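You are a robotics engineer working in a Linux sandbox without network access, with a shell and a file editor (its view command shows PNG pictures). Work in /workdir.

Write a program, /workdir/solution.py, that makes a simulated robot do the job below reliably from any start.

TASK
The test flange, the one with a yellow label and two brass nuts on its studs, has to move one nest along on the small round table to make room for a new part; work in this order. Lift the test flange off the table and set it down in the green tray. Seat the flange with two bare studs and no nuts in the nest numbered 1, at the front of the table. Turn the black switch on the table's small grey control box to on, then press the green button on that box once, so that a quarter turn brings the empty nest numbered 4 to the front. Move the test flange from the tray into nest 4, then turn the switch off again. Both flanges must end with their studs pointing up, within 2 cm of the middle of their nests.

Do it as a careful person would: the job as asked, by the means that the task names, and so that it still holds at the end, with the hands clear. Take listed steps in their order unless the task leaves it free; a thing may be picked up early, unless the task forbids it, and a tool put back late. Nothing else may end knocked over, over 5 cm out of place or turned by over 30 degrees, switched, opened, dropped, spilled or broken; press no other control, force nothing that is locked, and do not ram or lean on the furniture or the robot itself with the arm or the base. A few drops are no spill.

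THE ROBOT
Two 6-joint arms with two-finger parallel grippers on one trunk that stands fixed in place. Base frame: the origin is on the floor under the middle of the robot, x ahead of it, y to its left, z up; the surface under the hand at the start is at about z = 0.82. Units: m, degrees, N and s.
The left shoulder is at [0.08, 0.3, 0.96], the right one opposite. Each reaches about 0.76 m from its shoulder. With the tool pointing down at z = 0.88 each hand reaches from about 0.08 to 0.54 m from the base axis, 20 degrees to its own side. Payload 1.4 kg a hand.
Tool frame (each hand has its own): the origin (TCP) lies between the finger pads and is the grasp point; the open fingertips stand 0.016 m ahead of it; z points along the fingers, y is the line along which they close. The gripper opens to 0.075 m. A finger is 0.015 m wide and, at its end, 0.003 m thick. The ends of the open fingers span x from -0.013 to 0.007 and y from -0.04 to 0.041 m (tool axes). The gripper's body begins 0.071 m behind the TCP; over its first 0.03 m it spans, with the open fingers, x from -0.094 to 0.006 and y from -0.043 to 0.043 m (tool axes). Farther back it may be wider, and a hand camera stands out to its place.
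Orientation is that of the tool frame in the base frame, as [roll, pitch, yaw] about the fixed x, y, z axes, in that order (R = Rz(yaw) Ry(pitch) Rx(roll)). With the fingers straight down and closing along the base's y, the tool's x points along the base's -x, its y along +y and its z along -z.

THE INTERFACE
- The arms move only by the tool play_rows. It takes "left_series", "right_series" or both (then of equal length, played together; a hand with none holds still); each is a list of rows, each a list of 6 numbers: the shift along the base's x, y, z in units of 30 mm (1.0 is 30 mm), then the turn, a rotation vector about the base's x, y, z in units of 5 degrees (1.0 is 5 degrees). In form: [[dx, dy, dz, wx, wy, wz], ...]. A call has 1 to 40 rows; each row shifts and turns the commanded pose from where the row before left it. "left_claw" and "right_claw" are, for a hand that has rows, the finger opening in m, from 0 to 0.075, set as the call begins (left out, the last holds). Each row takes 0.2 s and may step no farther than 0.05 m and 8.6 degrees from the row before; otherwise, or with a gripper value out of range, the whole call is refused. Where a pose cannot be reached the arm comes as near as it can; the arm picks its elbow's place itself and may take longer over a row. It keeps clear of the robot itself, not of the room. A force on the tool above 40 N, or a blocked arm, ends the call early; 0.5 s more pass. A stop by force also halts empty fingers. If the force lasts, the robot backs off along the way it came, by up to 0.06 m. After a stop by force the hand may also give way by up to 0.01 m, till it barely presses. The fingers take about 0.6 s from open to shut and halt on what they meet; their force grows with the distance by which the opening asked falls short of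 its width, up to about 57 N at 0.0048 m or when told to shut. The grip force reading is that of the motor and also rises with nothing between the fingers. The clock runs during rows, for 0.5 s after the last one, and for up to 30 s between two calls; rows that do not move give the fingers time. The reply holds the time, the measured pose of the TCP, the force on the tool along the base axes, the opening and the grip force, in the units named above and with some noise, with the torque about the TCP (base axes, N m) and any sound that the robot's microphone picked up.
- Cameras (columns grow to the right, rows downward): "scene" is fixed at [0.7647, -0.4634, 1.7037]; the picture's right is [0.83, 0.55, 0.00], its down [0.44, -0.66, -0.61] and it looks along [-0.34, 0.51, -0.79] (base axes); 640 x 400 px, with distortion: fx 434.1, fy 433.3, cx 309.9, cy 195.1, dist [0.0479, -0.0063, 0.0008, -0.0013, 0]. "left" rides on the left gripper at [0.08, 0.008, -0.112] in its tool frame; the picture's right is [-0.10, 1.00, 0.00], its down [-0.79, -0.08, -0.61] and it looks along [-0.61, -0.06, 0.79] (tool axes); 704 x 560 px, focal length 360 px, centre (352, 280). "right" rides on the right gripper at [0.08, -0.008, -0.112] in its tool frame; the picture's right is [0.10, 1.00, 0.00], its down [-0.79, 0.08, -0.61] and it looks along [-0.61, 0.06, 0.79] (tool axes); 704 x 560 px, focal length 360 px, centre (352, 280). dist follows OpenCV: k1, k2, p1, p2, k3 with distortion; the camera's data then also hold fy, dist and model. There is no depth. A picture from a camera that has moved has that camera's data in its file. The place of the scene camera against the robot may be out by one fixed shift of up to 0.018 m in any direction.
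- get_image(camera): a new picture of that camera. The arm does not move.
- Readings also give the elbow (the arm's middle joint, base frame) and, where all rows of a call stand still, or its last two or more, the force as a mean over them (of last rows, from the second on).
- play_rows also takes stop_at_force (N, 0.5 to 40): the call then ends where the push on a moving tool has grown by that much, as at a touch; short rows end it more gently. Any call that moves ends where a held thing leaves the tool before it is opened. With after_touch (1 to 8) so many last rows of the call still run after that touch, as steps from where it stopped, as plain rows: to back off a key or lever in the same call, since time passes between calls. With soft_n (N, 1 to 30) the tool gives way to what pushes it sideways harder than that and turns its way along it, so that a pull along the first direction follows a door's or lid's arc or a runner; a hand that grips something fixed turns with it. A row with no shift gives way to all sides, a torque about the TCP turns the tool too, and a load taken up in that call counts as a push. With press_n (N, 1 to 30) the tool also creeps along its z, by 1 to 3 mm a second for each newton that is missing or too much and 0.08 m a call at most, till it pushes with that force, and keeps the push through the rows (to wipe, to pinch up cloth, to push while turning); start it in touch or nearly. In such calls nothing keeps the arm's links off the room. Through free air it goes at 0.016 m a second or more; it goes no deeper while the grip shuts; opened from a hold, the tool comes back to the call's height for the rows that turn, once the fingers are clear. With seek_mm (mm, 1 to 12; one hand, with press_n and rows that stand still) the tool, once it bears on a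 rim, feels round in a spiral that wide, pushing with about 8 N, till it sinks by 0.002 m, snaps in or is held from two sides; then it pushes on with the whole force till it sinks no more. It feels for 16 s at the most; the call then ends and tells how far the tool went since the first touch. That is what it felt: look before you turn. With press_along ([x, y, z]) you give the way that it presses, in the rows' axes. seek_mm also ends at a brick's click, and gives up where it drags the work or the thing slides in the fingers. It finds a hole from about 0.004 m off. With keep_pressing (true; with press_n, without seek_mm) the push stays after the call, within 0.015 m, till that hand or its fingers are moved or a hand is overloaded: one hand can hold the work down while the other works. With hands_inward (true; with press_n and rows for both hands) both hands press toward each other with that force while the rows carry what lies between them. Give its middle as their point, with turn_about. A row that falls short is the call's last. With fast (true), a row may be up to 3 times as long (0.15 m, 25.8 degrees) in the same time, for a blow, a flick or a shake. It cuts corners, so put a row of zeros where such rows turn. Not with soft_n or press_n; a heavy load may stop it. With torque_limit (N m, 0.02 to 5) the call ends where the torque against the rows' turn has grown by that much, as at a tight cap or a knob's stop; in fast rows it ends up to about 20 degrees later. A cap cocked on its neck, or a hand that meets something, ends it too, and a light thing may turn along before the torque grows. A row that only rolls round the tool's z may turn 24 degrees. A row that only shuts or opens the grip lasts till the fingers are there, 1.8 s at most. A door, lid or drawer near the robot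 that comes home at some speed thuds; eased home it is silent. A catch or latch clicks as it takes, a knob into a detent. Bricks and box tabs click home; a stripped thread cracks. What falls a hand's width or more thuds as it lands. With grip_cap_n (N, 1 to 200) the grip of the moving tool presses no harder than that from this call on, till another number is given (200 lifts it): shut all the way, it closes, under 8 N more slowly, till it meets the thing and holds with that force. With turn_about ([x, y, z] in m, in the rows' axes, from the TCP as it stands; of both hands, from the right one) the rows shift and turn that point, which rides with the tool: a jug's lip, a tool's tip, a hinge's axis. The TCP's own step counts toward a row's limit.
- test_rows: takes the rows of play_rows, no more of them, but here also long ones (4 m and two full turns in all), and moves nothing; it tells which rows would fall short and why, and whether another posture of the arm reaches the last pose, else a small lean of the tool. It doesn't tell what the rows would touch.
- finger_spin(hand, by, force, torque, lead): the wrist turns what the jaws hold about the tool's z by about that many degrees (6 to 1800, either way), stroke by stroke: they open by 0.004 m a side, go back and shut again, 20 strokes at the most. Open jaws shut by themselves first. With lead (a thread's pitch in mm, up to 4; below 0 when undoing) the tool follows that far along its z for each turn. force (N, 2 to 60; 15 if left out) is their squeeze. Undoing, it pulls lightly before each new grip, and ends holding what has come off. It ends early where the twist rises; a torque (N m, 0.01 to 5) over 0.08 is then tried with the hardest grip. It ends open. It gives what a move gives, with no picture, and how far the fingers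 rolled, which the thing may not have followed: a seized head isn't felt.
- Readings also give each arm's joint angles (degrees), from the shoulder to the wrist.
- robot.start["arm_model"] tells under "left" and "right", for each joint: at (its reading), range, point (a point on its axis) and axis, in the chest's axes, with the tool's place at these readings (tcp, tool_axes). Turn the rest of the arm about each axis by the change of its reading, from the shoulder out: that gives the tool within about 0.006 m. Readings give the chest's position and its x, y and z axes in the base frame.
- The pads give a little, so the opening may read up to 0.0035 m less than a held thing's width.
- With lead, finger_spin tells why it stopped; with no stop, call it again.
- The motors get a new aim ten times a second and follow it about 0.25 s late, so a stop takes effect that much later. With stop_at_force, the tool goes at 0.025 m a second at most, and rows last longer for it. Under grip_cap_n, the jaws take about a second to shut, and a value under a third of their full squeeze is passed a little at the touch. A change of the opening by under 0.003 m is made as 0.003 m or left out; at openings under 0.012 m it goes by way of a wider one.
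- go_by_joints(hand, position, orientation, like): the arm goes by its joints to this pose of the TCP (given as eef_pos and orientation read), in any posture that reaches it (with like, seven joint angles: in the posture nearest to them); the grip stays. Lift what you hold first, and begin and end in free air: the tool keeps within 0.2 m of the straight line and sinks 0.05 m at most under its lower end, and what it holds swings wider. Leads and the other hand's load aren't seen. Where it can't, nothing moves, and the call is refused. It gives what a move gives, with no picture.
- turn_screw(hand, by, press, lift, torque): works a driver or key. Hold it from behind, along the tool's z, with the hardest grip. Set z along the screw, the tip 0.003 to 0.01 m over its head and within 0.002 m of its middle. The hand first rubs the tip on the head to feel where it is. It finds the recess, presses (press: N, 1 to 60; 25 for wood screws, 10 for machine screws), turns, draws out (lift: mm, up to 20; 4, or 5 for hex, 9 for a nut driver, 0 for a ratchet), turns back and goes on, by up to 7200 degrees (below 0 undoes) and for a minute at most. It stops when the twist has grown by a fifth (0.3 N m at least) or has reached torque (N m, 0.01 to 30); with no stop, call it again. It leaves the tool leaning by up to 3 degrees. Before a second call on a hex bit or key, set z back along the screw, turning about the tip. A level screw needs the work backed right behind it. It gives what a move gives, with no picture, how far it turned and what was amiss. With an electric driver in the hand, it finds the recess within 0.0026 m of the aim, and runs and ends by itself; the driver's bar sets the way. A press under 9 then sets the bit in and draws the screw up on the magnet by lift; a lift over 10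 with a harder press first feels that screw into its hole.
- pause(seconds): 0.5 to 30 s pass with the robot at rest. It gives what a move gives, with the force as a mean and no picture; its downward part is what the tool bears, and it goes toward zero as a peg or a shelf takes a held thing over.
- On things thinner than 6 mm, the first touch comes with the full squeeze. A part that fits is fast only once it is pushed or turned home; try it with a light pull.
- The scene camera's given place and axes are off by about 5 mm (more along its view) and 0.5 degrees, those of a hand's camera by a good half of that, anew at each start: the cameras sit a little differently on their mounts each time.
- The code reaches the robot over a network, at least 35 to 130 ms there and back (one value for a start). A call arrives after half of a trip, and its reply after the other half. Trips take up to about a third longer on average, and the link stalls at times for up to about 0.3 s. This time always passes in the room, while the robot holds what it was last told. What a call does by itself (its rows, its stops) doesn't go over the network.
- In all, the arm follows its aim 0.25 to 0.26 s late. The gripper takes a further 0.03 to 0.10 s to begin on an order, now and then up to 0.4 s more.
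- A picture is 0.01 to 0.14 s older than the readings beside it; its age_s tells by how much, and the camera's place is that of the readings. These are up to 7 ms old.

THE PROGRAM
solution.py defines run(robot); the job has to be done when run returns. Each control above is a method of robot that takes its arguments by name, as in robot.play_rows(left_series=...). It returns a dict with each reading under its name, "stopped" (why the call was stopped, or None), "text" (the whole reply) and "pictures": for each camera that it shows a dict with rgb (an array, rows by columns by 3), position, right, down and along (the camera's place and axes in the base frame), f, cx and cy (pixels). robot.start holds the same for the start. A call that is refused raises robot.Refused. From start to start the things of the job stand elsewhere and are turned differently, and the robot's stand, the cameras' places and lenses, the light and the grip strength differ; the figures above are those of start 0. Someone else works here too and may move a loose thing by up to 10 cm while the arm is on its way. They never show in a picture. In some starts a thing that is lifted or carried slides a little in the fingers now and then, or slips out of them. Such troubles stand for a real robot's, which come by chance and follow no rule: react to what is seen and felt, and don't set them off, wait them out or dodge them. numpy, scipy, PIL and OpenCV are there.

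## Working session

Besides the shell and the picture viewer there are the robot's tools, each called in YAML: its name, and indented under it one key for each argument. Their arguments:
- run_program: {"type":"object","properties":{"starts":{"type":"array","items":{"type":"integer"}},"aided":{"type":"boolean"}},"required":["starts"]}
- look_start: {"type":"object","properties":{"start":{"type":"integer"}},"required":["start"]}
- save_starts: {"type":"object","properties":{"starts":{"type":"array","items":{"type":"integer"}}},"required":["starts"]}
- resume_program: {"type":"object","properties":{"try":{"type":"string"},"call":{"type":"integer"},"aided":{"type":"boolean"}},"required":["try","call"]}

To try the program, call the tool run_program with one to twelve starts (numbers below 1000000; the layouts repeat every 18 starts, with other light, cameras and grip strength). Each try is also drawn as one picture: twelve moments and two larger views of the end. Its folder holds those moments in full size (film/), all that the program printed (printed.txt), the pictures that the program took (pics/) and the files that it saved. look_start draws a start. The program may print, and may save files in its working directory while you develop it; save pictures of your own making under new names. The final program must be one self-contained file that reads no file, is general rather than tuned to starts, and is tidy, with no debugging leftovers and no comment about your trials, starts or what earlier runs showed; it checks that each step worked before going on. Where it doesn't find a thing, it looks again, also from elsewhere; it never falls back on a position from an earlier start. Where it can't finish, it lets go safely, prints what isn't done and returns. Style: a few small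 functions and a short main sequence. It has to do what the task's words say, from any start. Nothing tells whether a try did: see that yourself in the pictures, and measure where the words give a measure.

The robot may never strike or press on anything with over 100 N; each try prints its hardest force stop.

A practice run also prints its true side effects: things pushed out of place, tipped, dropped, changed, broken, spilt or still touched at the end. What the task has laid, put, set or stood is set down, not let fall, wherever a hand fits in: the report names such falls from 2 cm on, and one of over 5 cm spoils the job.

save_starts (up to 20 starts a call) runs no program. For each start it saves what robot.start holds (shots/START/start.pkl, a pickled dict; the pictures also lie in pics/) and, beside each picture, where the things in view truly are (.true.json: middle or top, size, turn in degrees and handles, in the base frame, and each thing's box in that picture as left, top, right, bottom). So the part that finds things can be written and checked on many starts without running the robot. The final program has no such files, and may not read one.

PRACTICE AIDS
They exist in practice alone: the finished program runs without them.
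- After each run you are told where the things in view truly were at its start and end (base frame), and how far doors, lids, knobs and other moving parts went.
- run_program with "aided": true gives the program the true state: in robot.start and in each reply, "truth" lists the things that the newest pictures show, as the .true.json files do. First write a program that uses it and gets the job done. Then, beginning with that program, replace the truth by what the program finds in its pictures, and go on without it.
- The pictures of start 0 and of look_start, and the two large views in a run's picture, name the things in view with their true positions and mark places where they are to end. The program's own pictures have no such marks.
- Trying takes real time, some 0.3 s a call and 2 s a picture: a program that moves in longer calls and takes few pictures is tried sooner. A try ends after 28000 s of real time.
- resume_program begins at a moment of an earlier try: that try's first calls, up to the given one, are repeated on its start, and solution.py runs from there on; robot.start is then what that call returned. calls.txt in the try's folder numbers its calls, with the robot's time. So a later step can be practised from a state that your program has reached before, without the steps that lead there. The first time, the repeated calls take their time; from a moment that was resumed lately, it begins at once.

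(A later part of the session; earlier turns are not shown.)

```bash
cd /workdir/dev; cat s4_cell.py
```

```text
# ---------------------------------------------------------------- the work cell: where things are

@dataclass
class Flange:
    name: str
    nuts: bool
    weight: float
    tip_height: float
    pose: np.ndarray = None

    @property
    def model(self):
        return partial(flange_model, nuts=self.nuts)


BOX, BOX_HALF = flat(0.012, -0.025, 0), np.array([0.056, 0.066])
UPRIGHT = turned(np.eye(4), range(0, 180, 12))
STUDS_DOWN = turned(resting(turn("x", 138.4)), range(0, 360, 12))
ANY_WAY = resting(np.array([R for R in Rotation.random(1600, random_state=0).as_matrix() if R[2, 2] > -0.85]))


def outside(T, half, points):
    """How far the points lie outside an upright oblong block; negative within it."""
    q = np.abs((points[..., :2] - T[:2, 3]) @ T[:2, :2]) - half
    return norm(q.clip(0), axis=-1) + q.max(-1).clip(None, 0)


class Cell:
    def __init__(self, robot):
        self.robot = robot
        self.readings = dict(robot.start)
        self.arms = [Arm(robot, hand, self.readings) for hand in ("left", "right")]
        self.test, self.bare = Flange("test flange", True, 2.3, 0.0165), Flange("bare flange", False, 2.1, 0.0125)
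        self.table = self.tray = self.box = None
        self.scene_shift = np.eye(4)

    def scene(self, parked=True):
        for arm in self.arms if parked else ():
            arm.park()
        picture = self.robot.get_image(camera="scene")["pictures"]["scene"]
        return View(picture, self.scene_shift @ camera_pose(picture))

    def arm_for(self, T):
        return min(self.arms, key=lambda arm: norm(arm.base[:2] - T[:2, 3]))

    def other_arm(self, arm):
        return self.arms[arm is self.arms[0]]

    def other_flange(self, flange):
        return self.bare if flange is self.test else self.test

    def nest(self, quarters=0):
        """The nest that stands so many quarter turns on from the front, as the pose of a flange in it."""
        return self.table @ flat(0, 0, 0, 90 * quarters) @ flat(-NEST_RADIUS, 0, 0, 90)

    def floor_at(self, T):
        if apart(T, self.table) < TABLE_RADIUS and T[2, 3] > TABLE_TOP - 0.015:
            return TABLE_TOP
        return TRAY_FLOOR if self.tray is not None and outside(self.tray, TRAY_HALF, T[:3, 3]) < 0 else BENCH

    def align(self, arm, view):
        """Corrects the arm's errors on the round table; false if the table does not show."""
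        seen = first_good(view.search(table_model, self.table, spread(0.012, 0.01, 1.5, 2), slack=0.005, samples=4000), 0.42)
        if seen is None:
            seen = first_good(view.search(table_model, self.table, spread(0.04, 0.03, 4, 5), slack=0.007), 0.45)
        if seen is not None:
            arm.correct(view, seen, self.table)
        return seen is not None

    def find_table(self):
        """Finds the round table and brings all three cameras into line with it; gives their views."""
        for _ in range(3):
            scene = self.scene()
            seen = first_good(scene.search(table_model, turned(flat(0.75, 0, TABLE_TOP), (-12, 0, 12)), spread(0.25, 0.001, 0.3, 6), 0.007, 50000), 0.35)
            if seen is not None:
                break
        else:
            raise Stuck("the round table is not to be seen")
        seen = scene.refine(table_model, seen, seen, spread(0.03, 0.012, 0.5, 3), 1.5).pose
        views, sights = zip(*[self.sight_table(arm, flat(*seen[:2, 3], TABLE_TOP, yaw_of(seen))) for arm in self.arms])
        self.table = flat(*np.mean(sights, 0)[:2, 3], TABLE_TOP, yaw_of(seen))
        self.scene_shift = pose(self.table[:3, 3] - seen[:3, 3])
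        scene.T = self.scene_shift @ scene.T
        for arm, view, sight in zip(self.arms, views, sights):
            arm.correct(view, sight, self.table)
        return [scene, *views]

    def sight_table(self, arm, guess):
        for distance, height in ((0.34, 1.02), (0.30, 1.05), (0.38, 1.0)):
            arm.travel(arm.vantage(guess[:3, 3], distance, height, 30))
            view = arm.look()
            seen = first_good(view.search(table_model, guess, spread(0.055, 0.045, 6, 7), slack=0.007, samples=50000), 0.45)
            if seen is not None:
                return view, arm.correct(view, seen, guess, across=0.012)
        raise Stuck(f"the {arm.hand} hand does not see the round table")

    def views(self, near):
        """Ever new views of a place: from the nearer hand, from the other one and from the scene camera."""
        nearer = self.arm_for(near)
        for arm in (nearer, self.other_arm(nearer)):
            self.other_arm(arm).park()
            for distance, swing in ((0.12, 0), (0.12, 35), (0.12, -35), (0.04, 0)):
                arm.travel(arm.vantage(near[:3, 3], distance, 1.0, 10, swing), claw=OPEN)
                yield arm.look()
            yield self.scene()

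    def spot_tray(self, view, guess=None):
        view = view.green()
        if guess is not None:
            fits = view.search(tray_model, guess, spread(0.015, 0.006, 1, 4), slack=0.004, samples=2000)
            return first_good(fits, 0.4)
        green = view.colour[..., 1] - np.maximum(view.colour[..., 0], view.colour[..., 2]) > 0.15
        count, _, stats, middles = cv2.connectedComponentsWithStats(np.uint8(green))
        if count < 2:
            return None
        x, y, _ = view.ground(middles[1 + stats[1:, cv2.CC_STAT_AREA].argmax()], BENCH + 0.015)
        return first_good(view.search(tray_model, turned(flat(x, y, BENCH), range(0, 180, 10)), spread(0.07, 0.003, 0.5, 5), 0.007, 30000), 0.35)

    def check_tray(self, view):
        """Updates the tray's pose; true if it had not moved."""
        before, seen = self.tray, self.spot_tray(view, self.tray)
        if seen is None:
            seen = self.spot_tray(self.scene(parked=False))
        if seen is not None:
            self.tray = seen
        return apart(self.tray, before) < 0.012

    def spot_box(self, view):
        fits = view.search(box_model, turned(flat(0.6, -0.2, BOX_TOP), (-14, 0, 14)), spread(0.25, 0.003, 0.5, 7), 0.004, 60000)
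        colours = [view.sample(view.colour, view.project(apply(fit.pose, [BUTTON])))[0] for fit in fits]
        return first_good([fit for fit, (r, g, b) in zip(fits, colours) if g > max(r, b) + 0.1], 0.4)

    def check_box(self, view):
        """Updates the box's pose from a close view; false if it does not show there."""
        seen = first_good(view.search(box_model, self.box, spread(0.025, 0.015, 3, 4), slack=0.003, samples=8000), 0.45)
        if seen is not None:
            self.box = seen
        return seen is not None

    def is_flange(self, view, flange, fit):
        """Whether a fit rests on something and, if the foot of a stud shows, has brass nuts or none as it should."""
        T, eye = fit.pose, view.eye(fit.pose)
        if view.slant(T) < 0.2 or abs(apply(T, FLANGE)[:, 2].min() - self.floor_at(T)) > 0.02:
            return False
        nuts = np.vstack([side(loop(circle(x, 0, 0.008), z, 0.004), eye, 1) for x in (STUD, -STUD) for z in (0.009, 0.012)])
        pixels = [view.project(apply(T, edges[:, :3])) for edges in (nuts, loop(PLATE * 1.2, 0, 0.01))]
        warmth = [(view.sample(view.colour, uv) @ [1, 0, -1])[view.sample(view.free, uv) > 0] for uv in pixels]
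        if eye[2] < 0.02 or min(map(len, warmth)) < 5:
            return True
        return (np.median(warmth[0]) - np.median(warmth[1]) > 0.2) == flange.nuts

    def cleared(self, view, flange, T):
        """The view without the things that can hide a flange near T or be taken for it."""
        others = (self.nest(1), self.nest(2), self.nest(3), self.other_flange(flange).pose)
        bodies = [apply(U, FLANGE) for U in others if U is not None and apart(U, T) > 0.03]
        if T[2, 3] < TABLE_TOP - 0.015:
            bodies += [apply(self.table, prism(circle(0, 0, TABLE_RADIUS), 0, -0.012)), apply(self.box @ BOX, prism(oblong(0, 0, *(2 * BOX_HALF)), 0, BENCH - BOX_TOP))]
        return view.without(bodies)

    def walls_between(self, eye, T):
        corners = apply(self.tray, prism(oblong(0, 0, *(2 * TRAY_HALF)), 0))
        return [prism(np.linspace(a, b, 12)[:, :2], BENCH, TRAY_RIM) for a, b in zip(corners, np.roll(corners, -1, 0))
                if np.cross(eye - a, b - a)[2] * np.cross(T[:3, 3] - a, b - a)[2] < 0]

    def spot_flange(self, view, flange, guess):
        """The flange close to where it is thought to be."""
        view = self.cleared(view, flange, guess)
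        if self.floor_at(guess) < TABLE_TOP:
            view = view.without(self.walls_between(view.T[:3, 3], guess))
        fits = view.search(flange.model, guess, spread(0.015, 0.007, 5, 8), slack=0.002, samples=30000)
        return first_good([fit for fit in fits if self.is_flange(view, flange, fit)], 0.45)

    def seek_flange(self, view, flange, near, within, rests):
        """The flange anywhere within that distance, resting in one of these ways on the bench, in the tray or on the round table."""
        tiles = near[:2, 3] + list(product(np.arange(0.04 - within, within, 0.08), repeat=2))
        beyond, fits = norm(tiles - self.table[:2, 3], axis=1) - TABLE_RADIUS, []
        for z, spots in ((BENCH, tiles[beyond > -0.06]), (TABLE_TOP, tiles[beyond < 0.03])):
            guesses = (pose(prism(spots, z))[:, None] @ rests).reshape(-1, 4, 4)
            guesses = guesses[view.slant(guesses) > 0.25]
            if len(guesses):
                clear = self.cleared(view, flange, flat(*near[:2, 3], z))
                found = clear.search(flange.model, guesses, spread(0.042, 0.004, 5, 6), 0.004, 200 * len(guesses))
                fits += [fit for fit in found if self.is_flange(clear, flange, fit)]
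        return ranked(fits)

    def seek_upright(self, view, flange, near, within):
        return first_good(self.seek_flange(view, flange, near, within, UPRIGHT), 0.42)

    def seek_stray(self, view, flange, near):
        """A flange that was moved or has fallen: upright, studs down, or leaning where studs down fits in part."""
        upright, fallen = (self.seek_flange(view, flange, near, 0.2, rests) for rests in (UPRIGHT, STUDS_DOWN))
        rough = first_good(fallen, max([0.45] + [fit.support + 0.1 for fit in upright[:1]]))
        if rough is None:
            return first_good(upright, 0.42)
        leaning = [fit for fit in self.seek_flange(view, flange, rough, 0.04, ANY_WAY) if fit.support > fallen[0].support + 0.05]
        return first_good(leaning + fallen, 0.55)

    def seek_leaning(self, view, flange, near):
        return first_good(self.seek_flange(view, flange, near, 0.12, ANY_WAY), 0.4)

    def find(self, what, spot, near, first_views=()):
        """Tries spot on the views at hand and then on new ones."""
        for views in (first_views, self.views(near)):
            for view in views:
                found = spot(view)
                if found is not None:
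                    return found
        raise Stuck(f"the {what} is not to be seen")

    def survey(self):
        scene, *hands = self.find_table()
        front, bench = self.nest(), self.table @ flat(-0.32, 0, BENCH - TABLE_TOP)
        self.tray = self.find("green tray", self.spot_tray, bench @ flat(0, 0.2, 0), [scene])
        self.box = self.find("control box", self.spot_box, bench @ flat(0.1, -0.2, 0), [scene])
        self.test.pose = self.find(self.test.name, partial(self.seek_upright, flange=self.test, near=front, within=0.12), front, hands)
        self.bare.pose = self.find(self.bare.name, partial(self.seek_upright, flange=self.bare, near=bench, within=0.24), bench, [scene])

    def room(self, points, flange):
        """How far each row of points keeps from the furniture and the other flange; sideways distance counts half."""
        other = self.other_flange(flange)
        tray, z = outside(self.tray, TRAY_HALF, points), points[..., 2]
        blocks = [(np.abs(tray + 0.003) - 0.003, TRAY_RIM), (tray, TRAY_FLOOR),
                  (norm(points[..., :2] - self.table[:2, 3], axis=-1) - TABLE_RADIUS, TABLE_TOP),
                  (outside(self.box @ BOX, BOX_HALF, points), BOX_TOP + 0.025),
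                  (outside(other.pose, [0.055, 0.03], points), other.pose[2, 3] + STUD_TOP),
                  (points[..., 0] - 0.13, 1.0)]
        return np.min([z - BENCH] + [np.maximum(away / 2, z - top) for away, top in blocks], axis=(0, -1))


# ---------------------------------------------------------------- choosing grips and places

HAND = np.array([[0.006, k * y, z] for k in (1, -1) for y, z in ((0.024, 0.016), (0.026, 0), (0.032, -0.015), (0.04, -0.03), (0.054, -0.058), (0.05, -0.085))]
                + [[x, k * y, z] for k in (1, -1) for x, y, z in ((-0.006, 0.023, 0.016), (-0.035, 0.024, -0.014), (-0.075, 0.05, -0.058), (-0.094, 0.043, -0.085))]
                + [[x, 0, -0.121] for x in (0.03, 0.045, 0.06, 0.072)]
                + [[x, y, z] for x, z in ((0.088, -0.108), (0.1, -0.124), (0.072, -0.121)) for y in (-0.02, 0.02)])


@dataclass
class Grips:
    """Poses of the hand in the flange's frame, their costs, the fingers' opening before and in the hold, and the room needed."""
    poses: np.ndarray
    costs: np.ndarray
    opening: float
    width: float
    room: float


def hand_costs(cell, arm, flange, poses, least_room=0.002):
    """Infinite where the hand cannot be; else the higher, the tighter, the more askew and the more stretched it is."""
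    costs, bend = np.full(len(poses), np.inf), arm.bend(poses)
    reached = bend > LEAST_BEND
    T = poses[reached]
    room = cell.room(apply(T, HAND), flange)
    askew = np.abs(T[:, 2, 1]) + np.abs(np.sin(np.arctan2(-T[:, 0, 1], T[:, 1, 1]) - np.radians(arm.bearing(T[:, :3, 3]))))
    cost = 0.022 / room.clip(0.001, 0.011) - 2 + 2 * askew + (EASY_BEND - bend[reached]).clip(0) / 4
    costs[reached] = np.where(room > least_room, cost, np.inf)
    return costs


def rocked(T, angle):
    """The flange stood on one long side by that angle, which lifts the hand's camera clear."""
    return T @ resting(turn("x", angle))


def nest_places(cell):
    options = list(product((0, 180), (0, 6, -6, 15, -15, 30, -30, 50, -50, 70, -70), (0, 5, -5, 10, -10)))
    poses = [rocked(cell.nest() @ flat(0, 0, 0, half + yaw), rock) for half, yaw, rock in options]
    return np.array(poses), np.array([abs(yaw) / 2 + abs(rock) / 2 for _, yaw, rock in options])


def tray_places(cell):
    shifts = np.array(list(product(np.arange(-0.075, 0.08, 0.0125), np.arange(-0.0375, 0.04, 0.0125), [TRAY_FLOOR - BENCH])))
    poses, costs = [], []
    for yaw, rock in product(range(0, 360, 10), (0, 5, -5, 10, -10, 15, -15)):
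        T = flat(*cell.tray[:2, 3], BENCH, yaw_of(cell.tray)) @ pose(shifts) @ rocked(flat(0, 0, 0, yaw), rock)
        rim = apply(T, np.c_[PLATE, np.zeros(len(PLATE))][::4])
        margin = np.minimum(-outside(cell.tray, TRAY_HALF - 0.005, rim), norm(rim[..., :2] - cell.table[:2, 3], axis=-1) - TABLE_RADIUS).min(1)
        poses.append(T[margin > 0.012])
        costs.append(((0.03 - margin).clip(0) / 0.005 + norm(shifts, axis=1) / 0.1 + abs(rock) / 4)[margin > 0.012])
    return np.concatenate(poses), np.concatenate(costs)


def spare_places(cell, flange, arm):
    """Free spots on that arm's side: the flange as nearly upright as can be, or else studs down with its raised side to the robot."""
    shifts = np.array(list(product(np.arange(-0.08, 0.11, 0.02), np.arange(-0.2, 0.21, 0.02))))
    spots = [flat(x, y, BENCH) for x, y in cell.nest()[:2, 3] + [-0.22, arm.base[1] / 3] + shifts]
    spots = np.array([lifted(T, cell.floor_at(T) - BENCH) for T in spots])
    room = cell.room(apply(spots, prism(circle(0, 0, 0.06, 48), 0.03)), flange)
    costs = 0.1 / room.clip(0.001, 0.02) + norm(shifts, axis=1) / 0.03
    best = [i for i in np.argsort(costs)[:40] if room[i] > 0.005]
    rests = np.concatenate([turned(rocked(np.eye(4), k * angle), range(0, 360, 15)) for k in (1, -1) for angle in (5, 35, 45, 55, 138.4)])
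    up = rests[:, :3, 2]
    rest_costs = np.where(up[:, 2] > 0, np.degrees(np.arccos(up[:, 2])) / 3, 100 + 40 * up[:, 0])
    return (spots[best, None] @ rests).reshape(-1, 4, 4), (costs[best, None] + rest_costs).ravel()


def stud_grips(arm, flange):
    end, swing, lean = np.array(list(product((STUD, -STUD), range(-70, 71, 7), range(30, 74, 2)))).T
    on_stud = np.c_[end, 0 * end, flange.tip_height + (TIP[2] - PINCH[2]) * np.cos(np.radians(lean))]
    poses = hand_pose(on_stud, arm.bearing(flange.pose[:3, 3]) - yaw_of(flange.pose) + swing, lean) @ pose(-PINCH)
    return Grips(poses, lean / 5 if tilt_of(flange.pose) < 35 else lean + np.inf, AJAR, STUD_WIDTH, 0.002)


def face_grips():
    """The fingers on both faces of the plate, at one of its long sides."""
    half, along, slant, roll = np.array(list(product((0, 180), (0, 0.015, -0.015), range(-40, 41, 10), (0, 180)))).T
    poses = pose(np.c_[along, 0.03 - np.abs(along) / 5, 0.003 + 0 * along], turn("ZXZ", np.c_[slant, 90 + 0 * slant, roll]))
    return Grips(pose(R=turn("z", half[:, None])) @ poses, np.abs(slant) / 10 + np.abs(along) / 0.005, AJAR, 0.006, 0.0)


def bore_grips():
    """From the underside, one finger in the bore and the other round an end of the plate."""
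    half, slant, roll = np.array(list(product((0, 180), range(-30, 31, 10), (90, -90)))).T
    poses = pose(R=turn("z", half[:, None])) @ pose((0.04, 0, 0.003), turn("ZY", np.c_[roll, slant]))
    return Grips(backed(poses, 0.005), 10 + np.abs(slant) / 8, 0.062, 0.036, 0.0)


def best_place(cell, arm, flange, held, places):
    """The cost and the pose of the hand for setting down a flange that it holds at the pose held."""
    poses = places[0] @ inv(held)
    costs = places[1] + hand_costs(cell, arm, flange, poses)
    return costs.min(), poses[costs.argmin()]


def best_grip(cell, arm, flange, grips, places):
    """The cost and the pose of the hand for the grip that best suits both the flange and the places; None if none fits."""
    costs, least, best = grips.costs + hand_costs(cell, arm, flange, flange.pose @ grips.poses, grips.room), np.inf, None
    for i in np.argsort(costs):
        if costs[i] + places[1].min() >= least:
            break
        total = costs[i] + min(places[1].max() + 20, best_place(cell, arm, flange, inv(grips.poses[i]), places)[0])
        if total < least:
            least, best = total, flange.pose @ grips.poses[i]
    return least, best


def stud_grip(cell, arm, flange):
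    return best_grip(cell, arm, flange, stud_grips(arm, flange), nest_places(cell))[1]


def watching_pose(cell, watcher, other_hand, swing):
    """A pose from which the watcher's camera sees the front nest, well clear of the other hand."""
    extent, nest = np.vstack([HAND, BODY_HULL, [[0, 0, -0.2]]]), cell.nest()[:3, 3]
    for distance, more in product(np.arange(0.16, 0.3, 0.02), (0, 12)):
        T = watcher.vantage(nest, distance, 1.0, 30, -(swing + more) * np.sign(watcher.base[1]))
        if norm(apply(T, extent)[:, None] - apply(other_hand, extent), axis=2).min() > 0.1:
            break
    return T
```

```bash
cd /workdir/dev; cat s2_vis.py; cat shim.py; cat x3.py; cat g6.py; ls; ls ../runs | tail -20
```

```text
# ---------------------------------------------------------------- fitting outlines to pictures

@dataclass
class Fit:
    pose: np.ndarray
    support: float
    shown: float


def ranked(fits):
    return sorted(fits, key=lambda fit: -fit.support * fit.shown)


def first_good(fits, least):
    return next((fit.pose for fit in fits if fit.support > least and fit.shown > 0.4), None)


def camera_pose(picture):
    axes = np.array([picture["right"], picture["down"], picture["along"]]).T
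    return pose(picture["position"], Rotation.from_matrix(axes).as_matrix())


class View:
    """A picture with its camera's pose, its gradients, and a mask of where it shows the room."""

    def __init__(self, picture, T, green=False):
        self.picture, self.T = picture, T
        self.K = np.array([[picture["f"], 0, picture["cx"] - 0.5], [0, picture.get("fy", picture["f"]), picture["cy"] - 0.5], [0, 0, 1]])
        rgb = cv2.undistort(np.ascontiguousarray(picture["rgb"], np.uint8), self.K, np.array(picture.get("dist", np.zeros(5)), float))
        self.colour = np.log(cv2.GaussianBlur(np.float32(rgb), (0, 0), 0.8) + 20)
        shade = np.maximum(self.colour[..., 0], self.colour[..., 2]) - self.colour[..., 1] if green else self.colour.min(2)
        self.gx, self.gy = cv2.Sobel(shade, -1, 1, 0, scale=0.125), cv2.Sobel(shade, -1, 0, 1, scale=0.125)
        self.free = np.pad(np.ones(np.subtract(shade.shape, 6), np.uint8), 3)

    def green(self):
        """The same view with the edges of green things only."""
        view = View(self.picture, self.T, green=True)
        view.free = self.free
        return view

    def without(self, bodies):
        """The same view with the hull of each set of points masked."""
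        view = copy(self)
        view.free = self.free.copy()
        for points in bodies:
            points = points[apply(inv(self.T), points)[:, 2] > 0.01]
            if len(points):
                outline = [cv2.convexHull(np.int32(self.project(points)))]
                cv2.fillPoly(view.free, outline, 0)
                cv2.polylines(view.free, outline, True, 0, 7)
        return view

    def eye(self, T):
        return apply(inv(T), self.T[:3, 3])

    def slant(self, T):
        """1 where the camera looks square onto the plane z = 0 of the pose, 0 where it looks along it."""
        return np.abs(dot(unit(self.T[:3, 3] - T[..., :3, 3]), T[..., :3, 2]))[..., 0]

    def project(self, X):
        c = (X - self.T[:3, 3]) @ self.T[:3, :3]
        return c[..., :2] / np.maximum(c[..., 2:], 0.01) * self.K.diagonal()[:2] + self.K[:2, 2]

    def ground(self, uv, z):
        ray = self.T[:3, :3] @ inv(self.K) @ [*uv, 1]
        return self.T[:3, 3] + ray * (z - self.T[2, 3]) / ray[2]

    def normals(self, X, D):
        uv = self.project(X)
        d = self.project(X + 1e-4 * D) - uv
        return uv, d[..., ::-1] * [-1, 1] / (norm(d, axis=-1, keepdims=True) + 1e-12)

    @staticmethod
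    def sample(image, uv):
        grid = np.float32(uv).reshape(len(uv), -1, 2)
        return cv2.remap(image, grid, None, cv2.INTER_LINEAR).reshape(uv.shape[:-1] + image.shape[2:])

    def match(self, edges, reach):
        """For each edge: pixel, normal, offset to the best edge of the picture, its merit, and whether it shows."""
        uv, n = self.normals(edges[:, :3], edges[:, 3:6])
        offsets = np.arange(-2 * reach, 2 * reach + 0.01, 0.25 if reach < 3 else 0.5)
        line = uv[:, None] + offsets[:, None] * n[:, None]
        gx, gy = self.sample(self.gx, line), self.sample(self.gy, line)
        g = gx * n[:, :1] + gy * n[:, 1:]
        g = np.where(edges[:, 6:] == 0, np.abs(g), g * edges[:, 6:]).clip(0)
        peak = np.pad((g[:, 1:-1] >= g[:, :-2]) & (g[:, 1:-1] > g[:, 2:]), ((0, 0), (1, 1))) * self.sample(self.free, line)
        size = np.hypot(gx, gy) + 1e-6
        merit = peak * g ** 2 / (size ** 2 + 0.02 ** 2) * (g / size) ** 4 * np.exp(-0.5 * (offsets / reach) ** 2)
        best = np.argmax(merit * np.sqrt(g), 1)
        return uv, n, offsets[best], merit[np.arange(len(edges)), best], self.sample(self.free, uv) > 0

    def support(self, model, T, reach=1.0):
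        *_, merit, shown = self.match(placed(T, model(self.eye(T))), reach)
        return merit[shown].sum() / max(1, shown.sum()), shown.mean()

    def refine(self, model, T, prior, sigma, reach):
        """Pulls the model onto the picture's edges from up to about reach pixels away."""
        for reach in np.geomspace(reach, 1, 7):
            edges = placed(T, model(self.eye(T)))
            uv, n, offset, merit, shown = self.match(edges, reach)
            slope = np.stack([((self.project(edges[:, :3] + 1e-5 * e) - uv) * n).sum(1) / 1e-5 for e in np.eye(3)], 1)
            J, step = np.c_[slope, np.cross(edges[:, :3] - T[:3, 3], slope)], np.zeros(6)
            for _ in range(4):
                w = shown * merit / (1 + ((offset - J @ step) / (0.6 * reach)) ** 2) / max(1.5, reach) ** 2
                step = np.linalg.solve(J.T @ (J * w[:, None]) + np.diag(sigma ** -2.0), J.T @ (w * offset) - gap(T, prior) / sigma ** 2)
            T = nudge(T, step)
        return Fit(T, *self.support(model, T))

    def edge_maps(self, reach):
        """How clearly an edge of each of 16 directions lies within reach of each pixel: signed, then unsigned."""
        size = np.hypot(self.gx, self.gy) + 1e-6
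        strength = self.free * size ** 2 / (size ** 2 + 0.025 ** 2)
        disc = cv2.getStructuringElement(cv2.MORPH_ELLIPSE, (2 * reach + 1,) * 2)
        maps = []
        for a in np.arange(16) * np.pi / 8:
            along = ((self.gx * np.cos(a) + self.gy * np.sin(a)) / size).clip(0) ** 16
            maps.append(cv2.blur(cv2.dilate(np.float32(strength * along), disc), (reach | 1,) * 2))
        signed = np.array(maps)
        unsigned = np.maximum(signed, np.roll(signed, 8, 0))
        return np.concatenate([m - 0.7 * m.mean(0) for m in (signed, unsigned)]) * self.free

    def best_nudges(self, maps, model, T, nudges, count):
        edges = model(self.eye(T))
        edges = edges[np.linspace(0, len(edges) - 1, min(len(edges), 130)).astype(int)]
        scores = []
        for part in np.array_split(nudges, 1 + len(nudges) // 3000):
            poses = nudge(T, part)
            ways = edges[:, 3:6] * np.where(edges[:, 6:] < 0, -1, 1) @ np.swapaxes(poses[:, :3, :3], 1, 2)
            uv, n = self.normals(apply(poses, edges[:, :3]), ways)
            k = np.rint(np.arctan2(n[..., 1], n[..., 0]) * 8 / np.pi).astype(int) % 16 + 16 * (edges[:, 6] == 0)
            u, v = (np.rint(uv[..., i]).clip(0, maps.shape[2 - i] - 1).astype(int) for i in (0, 1))
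            scores.extend(maps[k, v, u].mean(1))
        best = np.argsort(scores)[:-count - 1:-1]
        return list(zip(np.take(scores, best), nudge(T, nudges[best])))

    def search(self, model, guesses, span, slack=0.004, samples=20000):
        """The best fits within span of one guess or of several; the best comes first."""
        rng, guesses = np.random.default_rng(0), guesses.reshape(-1, 4, 4)
        reach = int(np.clip(round(slack * self.K[0, 0] / norm(self.eye(guesses[0]))), 1, 8))
        maps, rough, distinct = self.edge_maps(reach), [], []
        for prior in guesses:
            nudges = rng.uniform(-1, 1, (samples // len(guesses), 6)) * span
            rough += [(score, T, prior) for score, T in self.best_nudges(maps, model, prior, nudges, max(2, 60 // len(guesses)))]
        for score, T, prior in sorted(rough, key=lambda r: -r[0]):
            if len(distinct) < 24 and all(apart(T, U) > 2 * slack or norm(gap(T, U)[3:]) > 0.2 for _, U, _ in distinct):
                distinct.append((score, T, prior))
        for i, (score, T, prior) in enumerate(distinct):
            for scale in (1, 0.7, 0.5):
                nudges = rng.normal(size=(200, 6)) * scale * np.minimum(span / 2, spread(slack, slack, 1.7, 3.5))
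                (score, T), = self.best_nudges(maps, model, T, np.vstack([np.zeros(6), nudges]), 1)
            distinct[i] = score, T, prior
        return ranked(self.refine(model, T, prior, 0.7 * span, reach) for _, T, prior in sorted(distinct, key=lambda r: -r[0])[:6])




# ======== practice-only logging ========
import pickle as _pk, traceback as _tb, sys as _sys, time as _time
np.set_printoptions(suppress=True, linewidth=250)
_OUT=open('log.txt','w'); _print=print
def print(*a):
    _print(*a,file=_OUT,flush=True)
    if str(a[0]).startswith(('Stopped','Traceback','NOTE')): _print(*a)
_LAST={}; _SEEN=set(); _LOG=[]; _FITS=[]; _T=[0.0]; _N=[0]
def _show(T): return 'None' if T is None else f"{(T[:3,3]*1000).round(1)} yaw {yaw_of(T):.1f} tilt {tilt_of(T):.1f}"
def _who():
    f=_sys._getframe(2); names=[]
    while f and len(names)<3:
        n=f.f_code.co_name
        if n not in ('play','w','<lambda>','run','_run','<genexpr>','look','scene') and not n.startswith('_'): names.append(n)
        f=f.f_back
    return '<'.join(names)
class _Robot:
    def __init__(s,r): s._r=r; s.start=r.start; s.Refused=r.Refused; _LOG.append(('start',{},r.start,''))
    def __getattr__(s,name):
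        def w(**kw):
            who=_who()
            try: r=getattr(s._r,name)(**kw)
            except s._r.Refused as e:
                print('REFUSED',name,e); _LOG.append((name,kw,str(e),who)); raise
            _LOG.append((name,kw,r,who)); _T[0]=r.get('time_s',_T[0]); _N[0]+=1
            if r.get('stopped'): print(f"NOTE #{len(_LOG)-1} t={_T[0]:.0f} {who} {r['stopped'][:70]}")
            for t in r.get('truth',[]):
                if 'studded' in t['name'] and 'centre' in t:
                    k=(tuple(t['centre']),t['tilt']); o=_LAST.get(t['name'])
                    if o is None or norm(np.subtract(k[0],o[0]))>.002 or abs(k[1]-o[1])>2: _LAST[t['name']]=k; print(f"  TRUE {t['name'][:4]} {(np.array(t['centre'])*1000).round().astype(int)} yaw {t['yaw']} tilt {t['tilt']}")
            if name=='get_image': print(f"#{len(_LOG)-1} picture {kw['camera']} {who}")
            elif name!='play_rows': print(f"#{len(_LOG)-1} {name} {who}",r['stopped'])
            return r
        return w
_play=Arm.play
def _wplay(s,aims,**kw):
    who=_who(); ok=_play(s,aims,**kw); L=s.readings
    if ok and not aims and kw.get('rest')==1: return ok
    extra=[l for l in L['text'].split('\n') if not l.startswith(('left_','right_','chest','time_s','left joints allow','right joints allow')) and not ('so far' in l and l in _SEEN)]
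    _SEEN.update(extra)
    e=gap(s.tool(),s.target); T=s.target
    print(f"#{len(_LOG)-1} {s.hand[0]} t={L['time_s']:.0f} {who} to={(T[:3,3]*1000).round().astype(int)} h={np.degrees(np.arctan2(-T[0,1],T[1,1])):.0f} l={180-tilt_of(T):.0f} err={(e[:3]*1000).round(1)} {np.degrees(e[3:]).round(1)} op={s.reading('opening')*1000:.1f} {'' if ok else 'EARLY'} {L['stopped'] or ''} {extra or ''}")
    _FITS.append(('play',len(_LOG)-1,s.hand,s.aim.copy(),s.target.copy(),s.errors.copy(),s.load))
    return ok
Arm.play=_wplay
_search=View.search
def _wsearch(s,model,guess,span,*a,**kw):
    r=_search(s,model,guess,span,*a,**kw); name=getattr(model,'__name__',None) or ('test' if model.keywords['nuts'] else 'bare')
    idx=next((i for i in range(len(_LOG)-1,-1,-1) if isinstance(_LOG[i][2],dict) and any(p is s.picture for p in _LOG[i][2].get('pictures',{}).values())),-1)
    print(f"     {name}@{idx} span={span[0]*1000:.0f} {_show(r[0].pose)} n={len(guess.reshape(-1,4,4))} moved={(gap(r[0].pose,guess.reshape(-1,4,4)[0])[:3]*1000).round() if guess.ndim==2 else ''} q={np.round([f.support for f in r[:3]],2)} shown={r[0].shown:.2f}")
    _FITS.append(('fit',idx,name,s.T.copy(),np.packbits(s.free),guess.reshape(-1,4,4)[0].copy(),span.copy(),[(f.pose,f.support,f.shown) for f in r],s.picture['rgb'].shape))
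    return r
View.search=_wsearch
_correct=Arm.correct
def _wcorrect(s,*a,**k):
    r=_correct(s,*a,**k); print(f"     errors {s.hand} {np.degrees(s.errors[:6]).round(1)} {(s.errors[6:9]*1000).round(1)} {np.degrees(s.errors[9:]).round(1)}"); return r
Arm.correct=_wcorrect
_put=put_right
def put_right(cell,arm,flange):
    print('NOTE put_right',f'#{len(_LOG)-1}',flange.name[:4],_show(flange.pose)); _put(cell,arm,flange); print('NOTE   ->',f'#{len(_LOG)-1}',_show(flange.pose))
_angle=switch_angle
def switch_angle(*a):
    r=_angle(*a); print('     switch angle',r); return r
_support=View.support
def _wsupport(s,model,*a,**k):
    r=_support(s,model,*a,**k)
    if model is ring_model: print('     ring',np.round(r,2))
    return r
View.support=_wsupport
_run=run
def run(robot):
    try: _run(_Robot(robot))
    except Exception: print(_tb.format_exc())
    finally: _pk.dump((_LOG,_FITS),open('log.pkl','wb'))



# ======== drop experiment: the real recovery after let-go drops ========
_DROPS={'n':0,'rng':None}; _transfer=transfer; _carry=carry
def transfer(cell,arm,flange,set_down,arrived):
    _DROPS['n']=2; _DROPS['cell']=cell
    if _DROPS['rng'] is None: _DROPS['rng']=np.random.default_rng(int(cell.tray[0,3]*1e6))
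    _transfer(cell,arm,flange,set_down,arrived)
def carry(arm,T):
    if _DROPS['n'] and arm.holds() and _sys._getframe(1).f_code.co_name!='turn_over':
        _DROPS['n']-=1; rng=_DROPS['rng']; cell=_DROPS['cell']
        a,b=arm.raised(arm.target,TRAVEL_HEIGHT),arm.raised(T,TRAVEL_HEIGHT)
        fs=np.linspace(0,1,41); Ts=[nudge(a,f*gap(b,a)) for f in fs]
        off=np.array([norm(apply(U,arm.load[1])[:2]-cell.table[:2,3])-TABLE_RADIUS for U in Ts])
        i=np.abs(off-rng.uniform(0.0,0.03)).argmin() if rng.random()<.75 else rng.integers(41)
        arm.move(Ts[i],step=.025); arm.load=None; arm.play([],claw=AJAR,rest=2); arm.fingers(0.0); arm.recover()
        print(f'NOTE dropped #{len(_LOG)-1} off={off[i]*1000:.0f}')
        return False
    return _carry(arm,T)
exec(open('/workdir/dev/g2.py').read().split("def face2")[0])
cell,L,F=armed('015_start72',130); a=cell.arms[1]
print(L[128][2]['text'].split('\n')[-4:]); print(L[131][2]['right_joint angles'])
r=np.arange(.1,.8,.005)
for z in (.845,.9,.96,1.02,1.08):
    s=''
    for lean in (0,10,20,30,40,45,50,55,60,65,70):
        ok=a.reaches(hand_pose(prism(a.base[:2]+np.outer(r,[1,0]),z),0,lean+0*r)); s+=f" l{lean}:{r[ok].min()*100:.0f}-{r[ok].max()*100:.0f}" if ok.any() else f' l{lean}:-'
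    print(z,s)
print(a.base)
arm.py
b1.py
b2.py
b3.py
build.sh
clean.py
d1.pkl
d1.py
d10.py
d2.py
d3.py
d4.pkl
d4.py
d5.py
d6.py
d7.py
d8.py
d9.py
dd.py
devlib.py
ds.py
dv.py
e1.py
e2.py
explib.py
f1.py
f2.py
f3.py
fm.py
g1.py
g2.py
g3.out
g3.pkl
g3.py
g4.py
g5.py
g6.py
j1.py
j2.py
j3.py
j4.py
j5.py
kin.py
m1.py
n1.py
old
q1.py
s1_geom.py
s2_vis.py
s3_arm.py
s4_cell.py
s5_task.py
sheet.py
shim.py
st.py
t1.py
t10.py
t11.py
t12.py
t13.py
t2.py
t3.py
t4.py
t5.py
t6.py
t7.py
t8.py
t9.py
tipped.pkl
tune.py
ups.pkl
vf.py
vis.py
w1.py
x1.py
x1a.py
x2.py
x3.py
013_start56
013_start57
014_start58
014_start59
014_start60
014_start61
014_start62
014_start63
014_start64
014_start65
014_start66
014_start67
014_start68
014_start69
015_start55
015_start57
015_start70
015_start71
015_start72
015_start73
```

```bash
cd /workdir/dev; cp -r s1_geom.py s2_vis.py s3_arm.py s4_cell.py s5_task.py /tmp/ ; mkdir -p old/v12; cp s1_geom.py s2_vis.py s3_arm.py s4_cell.py s5_task.py old/v12/; sed -i '/L\[128\]/d' g6.py; cat g1.py g2.py | head -80; python3 g6.py; grep -n "" ../runs/015_start72/log.txt | grep -v "errors\|span=" | sed -n 100,175p | cut -c1-260
```

```text
exec(open('/workdir/dev/vf.py').read().split("if __name__")[0])
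from multiprocessing import Pool
cv2.setNumThreads(1)
def cell_from(run,upto=10**9):
    L,F=load(run); cell=Cell.__new__(Cell); cell.test, cell.bare = Flange("test flange", True, 2.3, 0.0165), Flange("bare flange", False, 2.1, 0.0125)
    fit=[f for f in F if f[0]=='fit' and f[1]<=upto]
    cell.table=[f for f in fit if f[2]=='table_model' and abs(f[6][0]-.012)<1e-6][0][5]
    cell.tray=[f for f in fit if f[2]=='tray_model' and f[7][0][1]>.4][-1][7][0][0]; cell.box=[f for f in fit if f[2]=='box_model'][0][7][0][0]
    for fl,nm in((cell.test,'studded test flange'),(cell.bare,'bare studded flange')):
        o=[t for l in L[:upto+1] if isinstance(l[2],dict) for t in l[2].get('truth',[]) if t['name']==nm][-1]
        fl.truth=o; fl.pose=flat(*o['centre'],o['yaw'])@pose(R=turn('x',o['tilt']))@pose((0,0,-.017))
    return cell,L,F
def raw_view(L,F,i):
    f=[f for f in F if f[0]=='fit' and f[1]==i][0]; p=pic_of(L,i,f[8])
    if f[8][0]<=400: return View(p,f[3])
    hand=L[i][1]['camera']; op=[l[2][hand+'_opening'] for l in L[:i+1] if isinstance(l[2],dict) and hand+'_opening' in l[2]][-1]
    class R0: start=L[0][2]
    a=Arm(R0,hand,dict(L[0][2])); finger=FINGER_HULL+[0,op/2,0]
    v=View(p,a.lens).without([finger,finger*[1,-1,1],BODY_HULL]); v.T=f[3]; return v
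def job(i):
    cell,L,F=cell_from('013_start57',i); v=raw_view(L,F,i); t=time.time(); near=flat(.568,.07,BENCH)@flat(.02,-.03,0)
    fs=cell.seek_flange(v,cell.test,near,0.08,ANY_WAY)
    return f"{i} {time.time()-t:.0f}s "+' | '.join(f"{f.support:.2f} {f.shown:.2f} tilt {tilt_of(f.pose):.0f} off {norm(apply(f.pose,[0,0,.017])-cell.test.truth['centre'])*1000:.0f}" for f in fs[:3])
if __name__=='__main__':
    for s in Pool().map(job,[29,32,35,38,40,43,46,49,52],1): print(s)
exec(open('/workdir/dev/g1.py').read().split("def job")[0])
exec("def desc"+open('/workdir/dev/d7.py').read().split("def desc")[1].split("def plan")[0])
def armed(run,i):
    cell,L,F=cell_from(run,i)
    class R0: start=L[0][2]
    cell.readings=dict(L[0][2]); cell.arms=[Arm(R0,h,cell.readings) for h in('left','right')]
    for a in cell.arms: a.errors=[f for f in F if f[0]=='play' and f[2]==a.hand and f[1]<=i][-1][5]
    return cell,L,F
def face2():
    half, along, off, slant, roll = np.array(list(product((0, 180), (0, 0.015, -0.015), (0, 0.008, -0.008), range(-40, 41, 10), (0, 180)))).T
    poses = pose(np.c_[along, 0.03 - np.abs(along) / 5, 0.003 + off], turn("ZXZ", np.c_[slant, 90 + 0 * slant, roll]))
    return Grips(pose(R=turn("z", half[:, None])) @ poses, np.abs(slant) / 10 + np.abs(along) / 0.005+np.abs(off)/.002, AJAR)
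if __name__=='__main__':
  for run,i in (('013_start55',38),('013_start55',32),('013_start57',38)):
    cell,L,F=armed(run,i); fl=cell.test
    if '55' in run: fl.pose=max([x for f in F if f[0]=='fit' and f[1]==i and f[2]=='test' for x in f[7]],key=lambda x:x[1])[0]
    else: fl.pose=cell.seek_flange(raw_view(L,F,i),fl,fl.pose,0.04,ANY_WAY)[0].pose
    print(run,i,show(fl.pose),tilt_of(fl.pose))
    for arm in cell.arms:
        for n,g in (('stud',stud_grips(arm,fl)),('face',face_grips()),('face2',face2()),('bore',bore_grips())):
            P=fl.pose@g.poses; ok=arm.reaches(P)
            if not ok.any(): print(arm.hand,n,'unreachable'); continue
            room=np.where(ok,cell.room(apply(P,HAND),fl),-1); k=room.argmax()
            print(arm.hand,n,f"room {room[k]*1000:.1f}",desc(arm,P[k]),(g.poses[k][:3,3]*1000).round())
0.845  l0:10-47 l10:10-51 l20:10-56 l30:15-60 l40:22-64 l45:25-66 l50:28-68 l55:31-70 l60:33-72 l65:34-73 l70:36-74
0.9  l0:10-45 l10:10-50 l20:10-54 l30:14-59 l40:18-63 l45:20-65 l50:22-67 l55:25-69 l60:29-71 l65:32-72 l70:34-74
0.96  l0:10-40 l10:10-47 l20:10-51 l30:14-56 l40:18-61 l45:20-63 l50:22-65 l55:23-67 l60:25-69 l65:26-71 l70:27-73
1.02  l0:- l10:13-40 l20:10-48 l30:14-52 l40:18-57 l45:20-60 l50:22-62 l55:23-65 l60:25-67 l65:26-69 l70:27-71
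1.08  l0:- l10:- l20:18-40 l30:15-48 l40:18-53 l45:20-56 l50:22-58 l55:23-61 l60:25-64 l65:26-66 l70:27-68
[ 0.0599 -0.2998  0.9599]
159:#93 r t=201 fingers<carry<seat_in_nest to=[ 521 -120  960] h=15 l=34 err=[3.8 1.4 5.4] [ 0.7 -1.3  0.1] op=0.0   
160:#94 go_by_joints recover<carry<seat_in_nest None
161:NOTE dropped #94 off=14
162:#95 r t=204 fingers<let_go<transfer to=[ 525 -119  980] h=15 l=35 err=[-0.6 -0.8 -1.6] [-0.2  0.2 -0. ] op=39.9   
163:#96 r t=205 move<let_go<transfer to=[ 525 -119 1050] h=15 l=35 err=[-1.2 -0.3  2.7] [ 0.  -0.4  0. ] op=39.9   
164:#98 picture right look_for<transfer<transfer
170:#99 r t=216 move<travel<views to=[ 417 -125 1000] h=26 l=10 err=[ 3.2 -1.  -3.5] [-0.1 -0.  -0.5] op=75.0   
171:#101 picture right views<find<find_again
176:#102 r t=226 move<travel<views to=[ 467 -177 1000] h=61 l=12 err=[-0.7  0.3  3.4] [-0.3 -0.4 -0.2] op=75.0   
177:#104 picture right views<find<find_again
183:NOTE put_right #104 bare [482.7 -80.5 847.9] yaw -54.5 tilt 137.0
184:#105 r t=240 move<travel<views to=[ 376 -136 1000] h=27 l=10 err=[ 2.3 -0.9 -1.1] [ 0.1  0.6 -0. ] op=75.0   
185:#107 picture right views<find<find_again
190:#108 r t=250 move<travel<views to=[ 427 -187 1000] h=62 l=10 err=[-0.4 -0.9  1.4] [-0.3 -0.3 -0.3] op=75.0   
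191:#110 picture right views<find<find_again
196:#111 r t=260 move<travel<views to=[ 364  -65 1000] h=-8 l=10 err=[ 0.9 -0.   1.8] [0.6 0.  0.1] op=75.0   
197:#113 picture right views<find<find_again
203:#114 r t=275 move<travel<put_right to=[ 441 -111  895] h=-52 l=47 err=[2.4 0.2 4.3] [-0.4 -0.4  0.1] op=39.9   
204:#115 r t=276 settle<put_right<put_right to=[ 441 -111  895] h=-52 l=47 err=[ 0.8  0.3 -0.1] [-0.   0.   0.1] op=39.9   
205:#116 r t=277 move<put_right<put_right to=[463 -92 867] h=-52 l=47 err=[-1.8 -3.4  0.4] [-0.1  0.5  0.2] op=39.9   
206:#117 r t=278 settle<put_right<put_right to=[463 -92 867] h=-52 l=47 err=[2.3 0.8 3. ] [ 0.3 -0.7 -0. ] op=39.9   
207:#118 r t=279 settle<put_right<put_right to=[463 -92 867] h=-52 l=47 err=[1.8 0.8 2.5] [ 0.2 -0.5 -0. ] op=39.9   
208:#119 r t=280 fingers<shut_on<put_right to=[463 -92 867] h=-52 l=47 err=[0.8 0.6 0.7] [-0.1 -0.2 -0.1] op=6.0   
209:  TRUE bare [472 -85 975] yaw -52.0 tilt 135
210:#120 r t=283 move<lift<turn_over to=[ 463  -92 1020] h=-52 l=47 err=[ 1.2 -0.  -9.4] [-0.3  1.2 -0.1] op=6.0   
211:  TRUE bare [ 394 -129 1012] yaw 35.0 tilt 48
212:REFUSED go_by_joints it found no way there; nothing moved
213:#122 r t=289 move<turn_over<put_right to=[ 370 -104 1023] h=25 l=44 err=[0. 0. 0.] [0. 0. 0.] op=6.0 EARLY  ['right hand out of reach, approached as far as the arm can: row 26 (row 26: joint 4 at its end (1 is at the shoulder); short by 0.004 m and 6.0 deg
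214:  TRUE bare [ 384 -132  876] yaw 31.0 tilt 35
215:#123 r t=291 move<travel<carry to=[ 360 -104  879] h=30 l=55 err=[0.1 0.8 0.5] [ 0.   0.3 -0.3] op=6.0   
216:  TRUE bare [ 385 -130  859] yaw 31.0 tilt 35
217:#124 r t=292 move<ease_down<turn_over to=[ 360 -104  859] h=30 l=55 err=[1.4 2.2 3.4] [ 0.3  0.  -0.3] op=6.0   
218:  TRUE bare [ 385 -130  854] yaw 32.0 tilt 35
219:#125 r t=293 move<ease_down<turn_over to=[ 360 -104  847] h=30 l=55 err=[1.7 2.  9.7] [-0.1 -0.2  0. ] op=6.0   
220:#126 r t=294 move<ease_down<turn_over to=[ 360 -104  857] h=30 l=55 err=[1.6 2.2 0.5] [-0.2 -0.3  0. ] op=6.0   
221:  TRUE bare [ 382 -123  848] yaw 32.0 tilt 20
222:#127 r t=295 fingers<put_right<put_right to=[ 360 -104  857] h=30 l=55 err=[ 1.7  2.5 -0.9] [ 0.  -0.2  0.1] op=39.9   
223:  TRUE bare [ 381 -120  837] yaw 32.0 tilt 0
224:#129 go_by_joints recover<move<put_right None
225:#129 r t=298 move<put_right<put_right to=[ 304 -115  895] h=30 l=55 err=[ 2.1 -0.7 -0.8] [-0.9  0.4  0.3] op=39.9 EARLY  
226:REFUSED go_by_joints it found no way there; nothing moved
227:#131 r t=298 move<travel<views to=[ 304 -118  922] h=30 l=56 err=[0. 0. 0.] [0. 0. 0.] op=75.0 EARLY  ['right hand out of reach, approached as far as the arm can: row 2 (row 2: joint 4 at its end (1 is at the shoulder); short by 0.012 m and 0.0 degrees)']
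228:#133 picture right views<find<find_again
233:NOTE   -> #133 [ 377.7 -118.1  816.5] yaw 32.0 tilt 1.3
234:REFUSED go_by_joints it found no way there; nothing moved
235:#135 r t=306 move<travel<pick_up to=[ 304 -117  926] h=30 l=56 err=[0. 0. 0.] [0. 0. 0.] op=39.9 EARLY  ['right hand out of reach, approached as far as the arm can: row 1 (row 1: joint 4 at its end (1 is at the shoulder); short by 0.016 m and 0.0 degrees)'
236:REFUSED go_by_joints it found no way there; nothing moved
237:#137 r t=308 move<travel<pick_up to=[ 305 -118  927] h=30 l=55 err=[0. 0. 0.] [0. 0. 0.] op=39.9 EARLY  ['right hand out of reach, approached as far as the arm can: row 1 (row 1: joint 4 at its end (1 is at the shoulder); short by 0.015 m and 0.0 degrees)'
238:REFUSED go_by_joints it found no way there; nothing moved
239:#139 r t=308 move<travel<pick_up to=[ 305 -118  931] h=30 l=55 err=[0. 0. 0.] [0. 0. 0.] op=39.9 EARLY  ['right hand out of reach, approached as far as the arm can: row 1 (row 1: joint 4 at its end (1 is at the shoulder); short by 0.013 m and 0.0 degrees)'
240:REFUSED go_by_joints it found no way there; nothing moved
241:#141 r t=310 move<travel<pick_up to=[ 305 -119  935] h=30 l=55 err=[0. 0. 0.] [0. 0. 0.] op=39.9 EARLY  ['right hand out of reach, approached as far as the arm can: row 1 (row 1: joint 4 at its end (1 is at the shoulder); short by 0.026 m and 0.0 degrees)'
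242:REFUSED go_by_joints it found no way there; nothing moved
243:#143 r t=310 move<travel<pick_up to=[ 305 -119  935] h=30 l=55 err=[0. 0. 0.] [0. 0. 0.] op=39.9 EARLY  ['right hand out of reach, approached as far as the arm can: row 1 (row 1: joint 4 at its end (1 is at the shoulder); short by 0.023 m and 0.0 degrees)'
244:REFUSED go_by_joints it found no way there; nothing moved
245:#145 r t=312 move<travel<pick_up to=[ 305 -120  940] h=30 l=55 err=[0. 0. 0.] [0. 0. 0.] op=39.9 EARLY  ['right hand out of reach, approached as far as the arm can: row 1 (row 1: joint 4 at its end (1 is at the shoulder); short by 0.022 m and 0.0 degrees)'
246:REFUSED go_by_joints it found no way there; nothing moved
247:#147 r t=313 move<travel<pick_up to=[ 305 -120  941] h=30 l=55 err=[0. 0. 0.] [0. 0. 0.] op=39.9 EARLY  ['right hand out of reach, approached as far as the arm can: row 1 (row 1: joint 4 at its end (1 is at the shoulder); short by 0.017 m and 0.0 degrees)'
248:REFUSED go_by_joints it found no way there; nothing moved
249:#149 r t=314 move<travel<pick_up to=[ 305 -121  943] h=30 l=55 err=[0. 0. 0.] [0. 0. 0.] op=39.9 EARLY  ['right hand out of reach, approached as far as the arm can: row 1 (row 1: joint 4 at its end (1 is at the shoulder); short by 0.016 m and 0.0 degrees)'
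250:REFUSED go_by_joints it found no way there; nothing moved
251:#151 r t=315 move<travel<pick_up to=[ 305 -122  947] h=30 l=54 err=[0. 0. 0.] [0. 0. 0.] op=39.9 EARLY  ['right hand out of reach, approached as far as the arm can: row 1 (row 1: joint 4 at its end (1 is at the shoulder); short by 0.014 m and 0.0 degrees)'
252:REFUSED go_by_joints it found no way there; nothing moved
253:#153 r t=316 move<travel<pick_up to=[ 305 -122  948] h=30 l=54 err=[0. 0. 0.] [0. 0. 0.] op=39.9 EARLY  ['right hand out of reach, approached as far as the arm can: row 1 (row 1: joint 4 at its end (1 is at the shoulder); short by 0.011 m and 0.0 degrees)'
254:REFUSED go_by_joints it found no way there; nothing moved
255:#155 r t=317 move<travel<pick_up to=[ 306 -123  952] h=30 l=54 err=[0. 0. 0.] [0. 0. 0.] op=39.9 EARLY  ['right hand out of reach, approached as far as the arm can: row 1 (row 1: joint 4 at its end (1 is at the shoulder); short by 0.01 m and 0.0 degrees)']
256:REFUSED go_by_joints it found no way there; nothing moved
257:#157 r t=318 move<travel<pick_up to=[ 305 -124  953] h=30 l=54 err=[0. 0. 0.] [0. 0. 0.] op=39.9 EARLY  ['right hand out of reach, approached as far as the arm can: row 1 (row 1: joint 4 at its end (1 is at the shoulder); short by 0.006 m and 0.0 degrees)'
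258:Stopped: the bare flange does not get to its place. Not done: bare flange into nest 1, switch on, quarter turn, test flange into nest 4, switch off, last check of both flanges.
259:REFUSED go_by_joints it found no way there; nothing moved
260:#159 r t=319 move<travel<park to=[ 307 -125  957] h=30 l=54 err=[0. 0. 0.] [0. 0. 0.] op=75.0 EARLY  ['right hand out of reach, approached as far as the arm can: row 1 (row 1: joint 4 at its end (1 is at the shoulder); short by 0.005 m and 0.0 degrees)']
```

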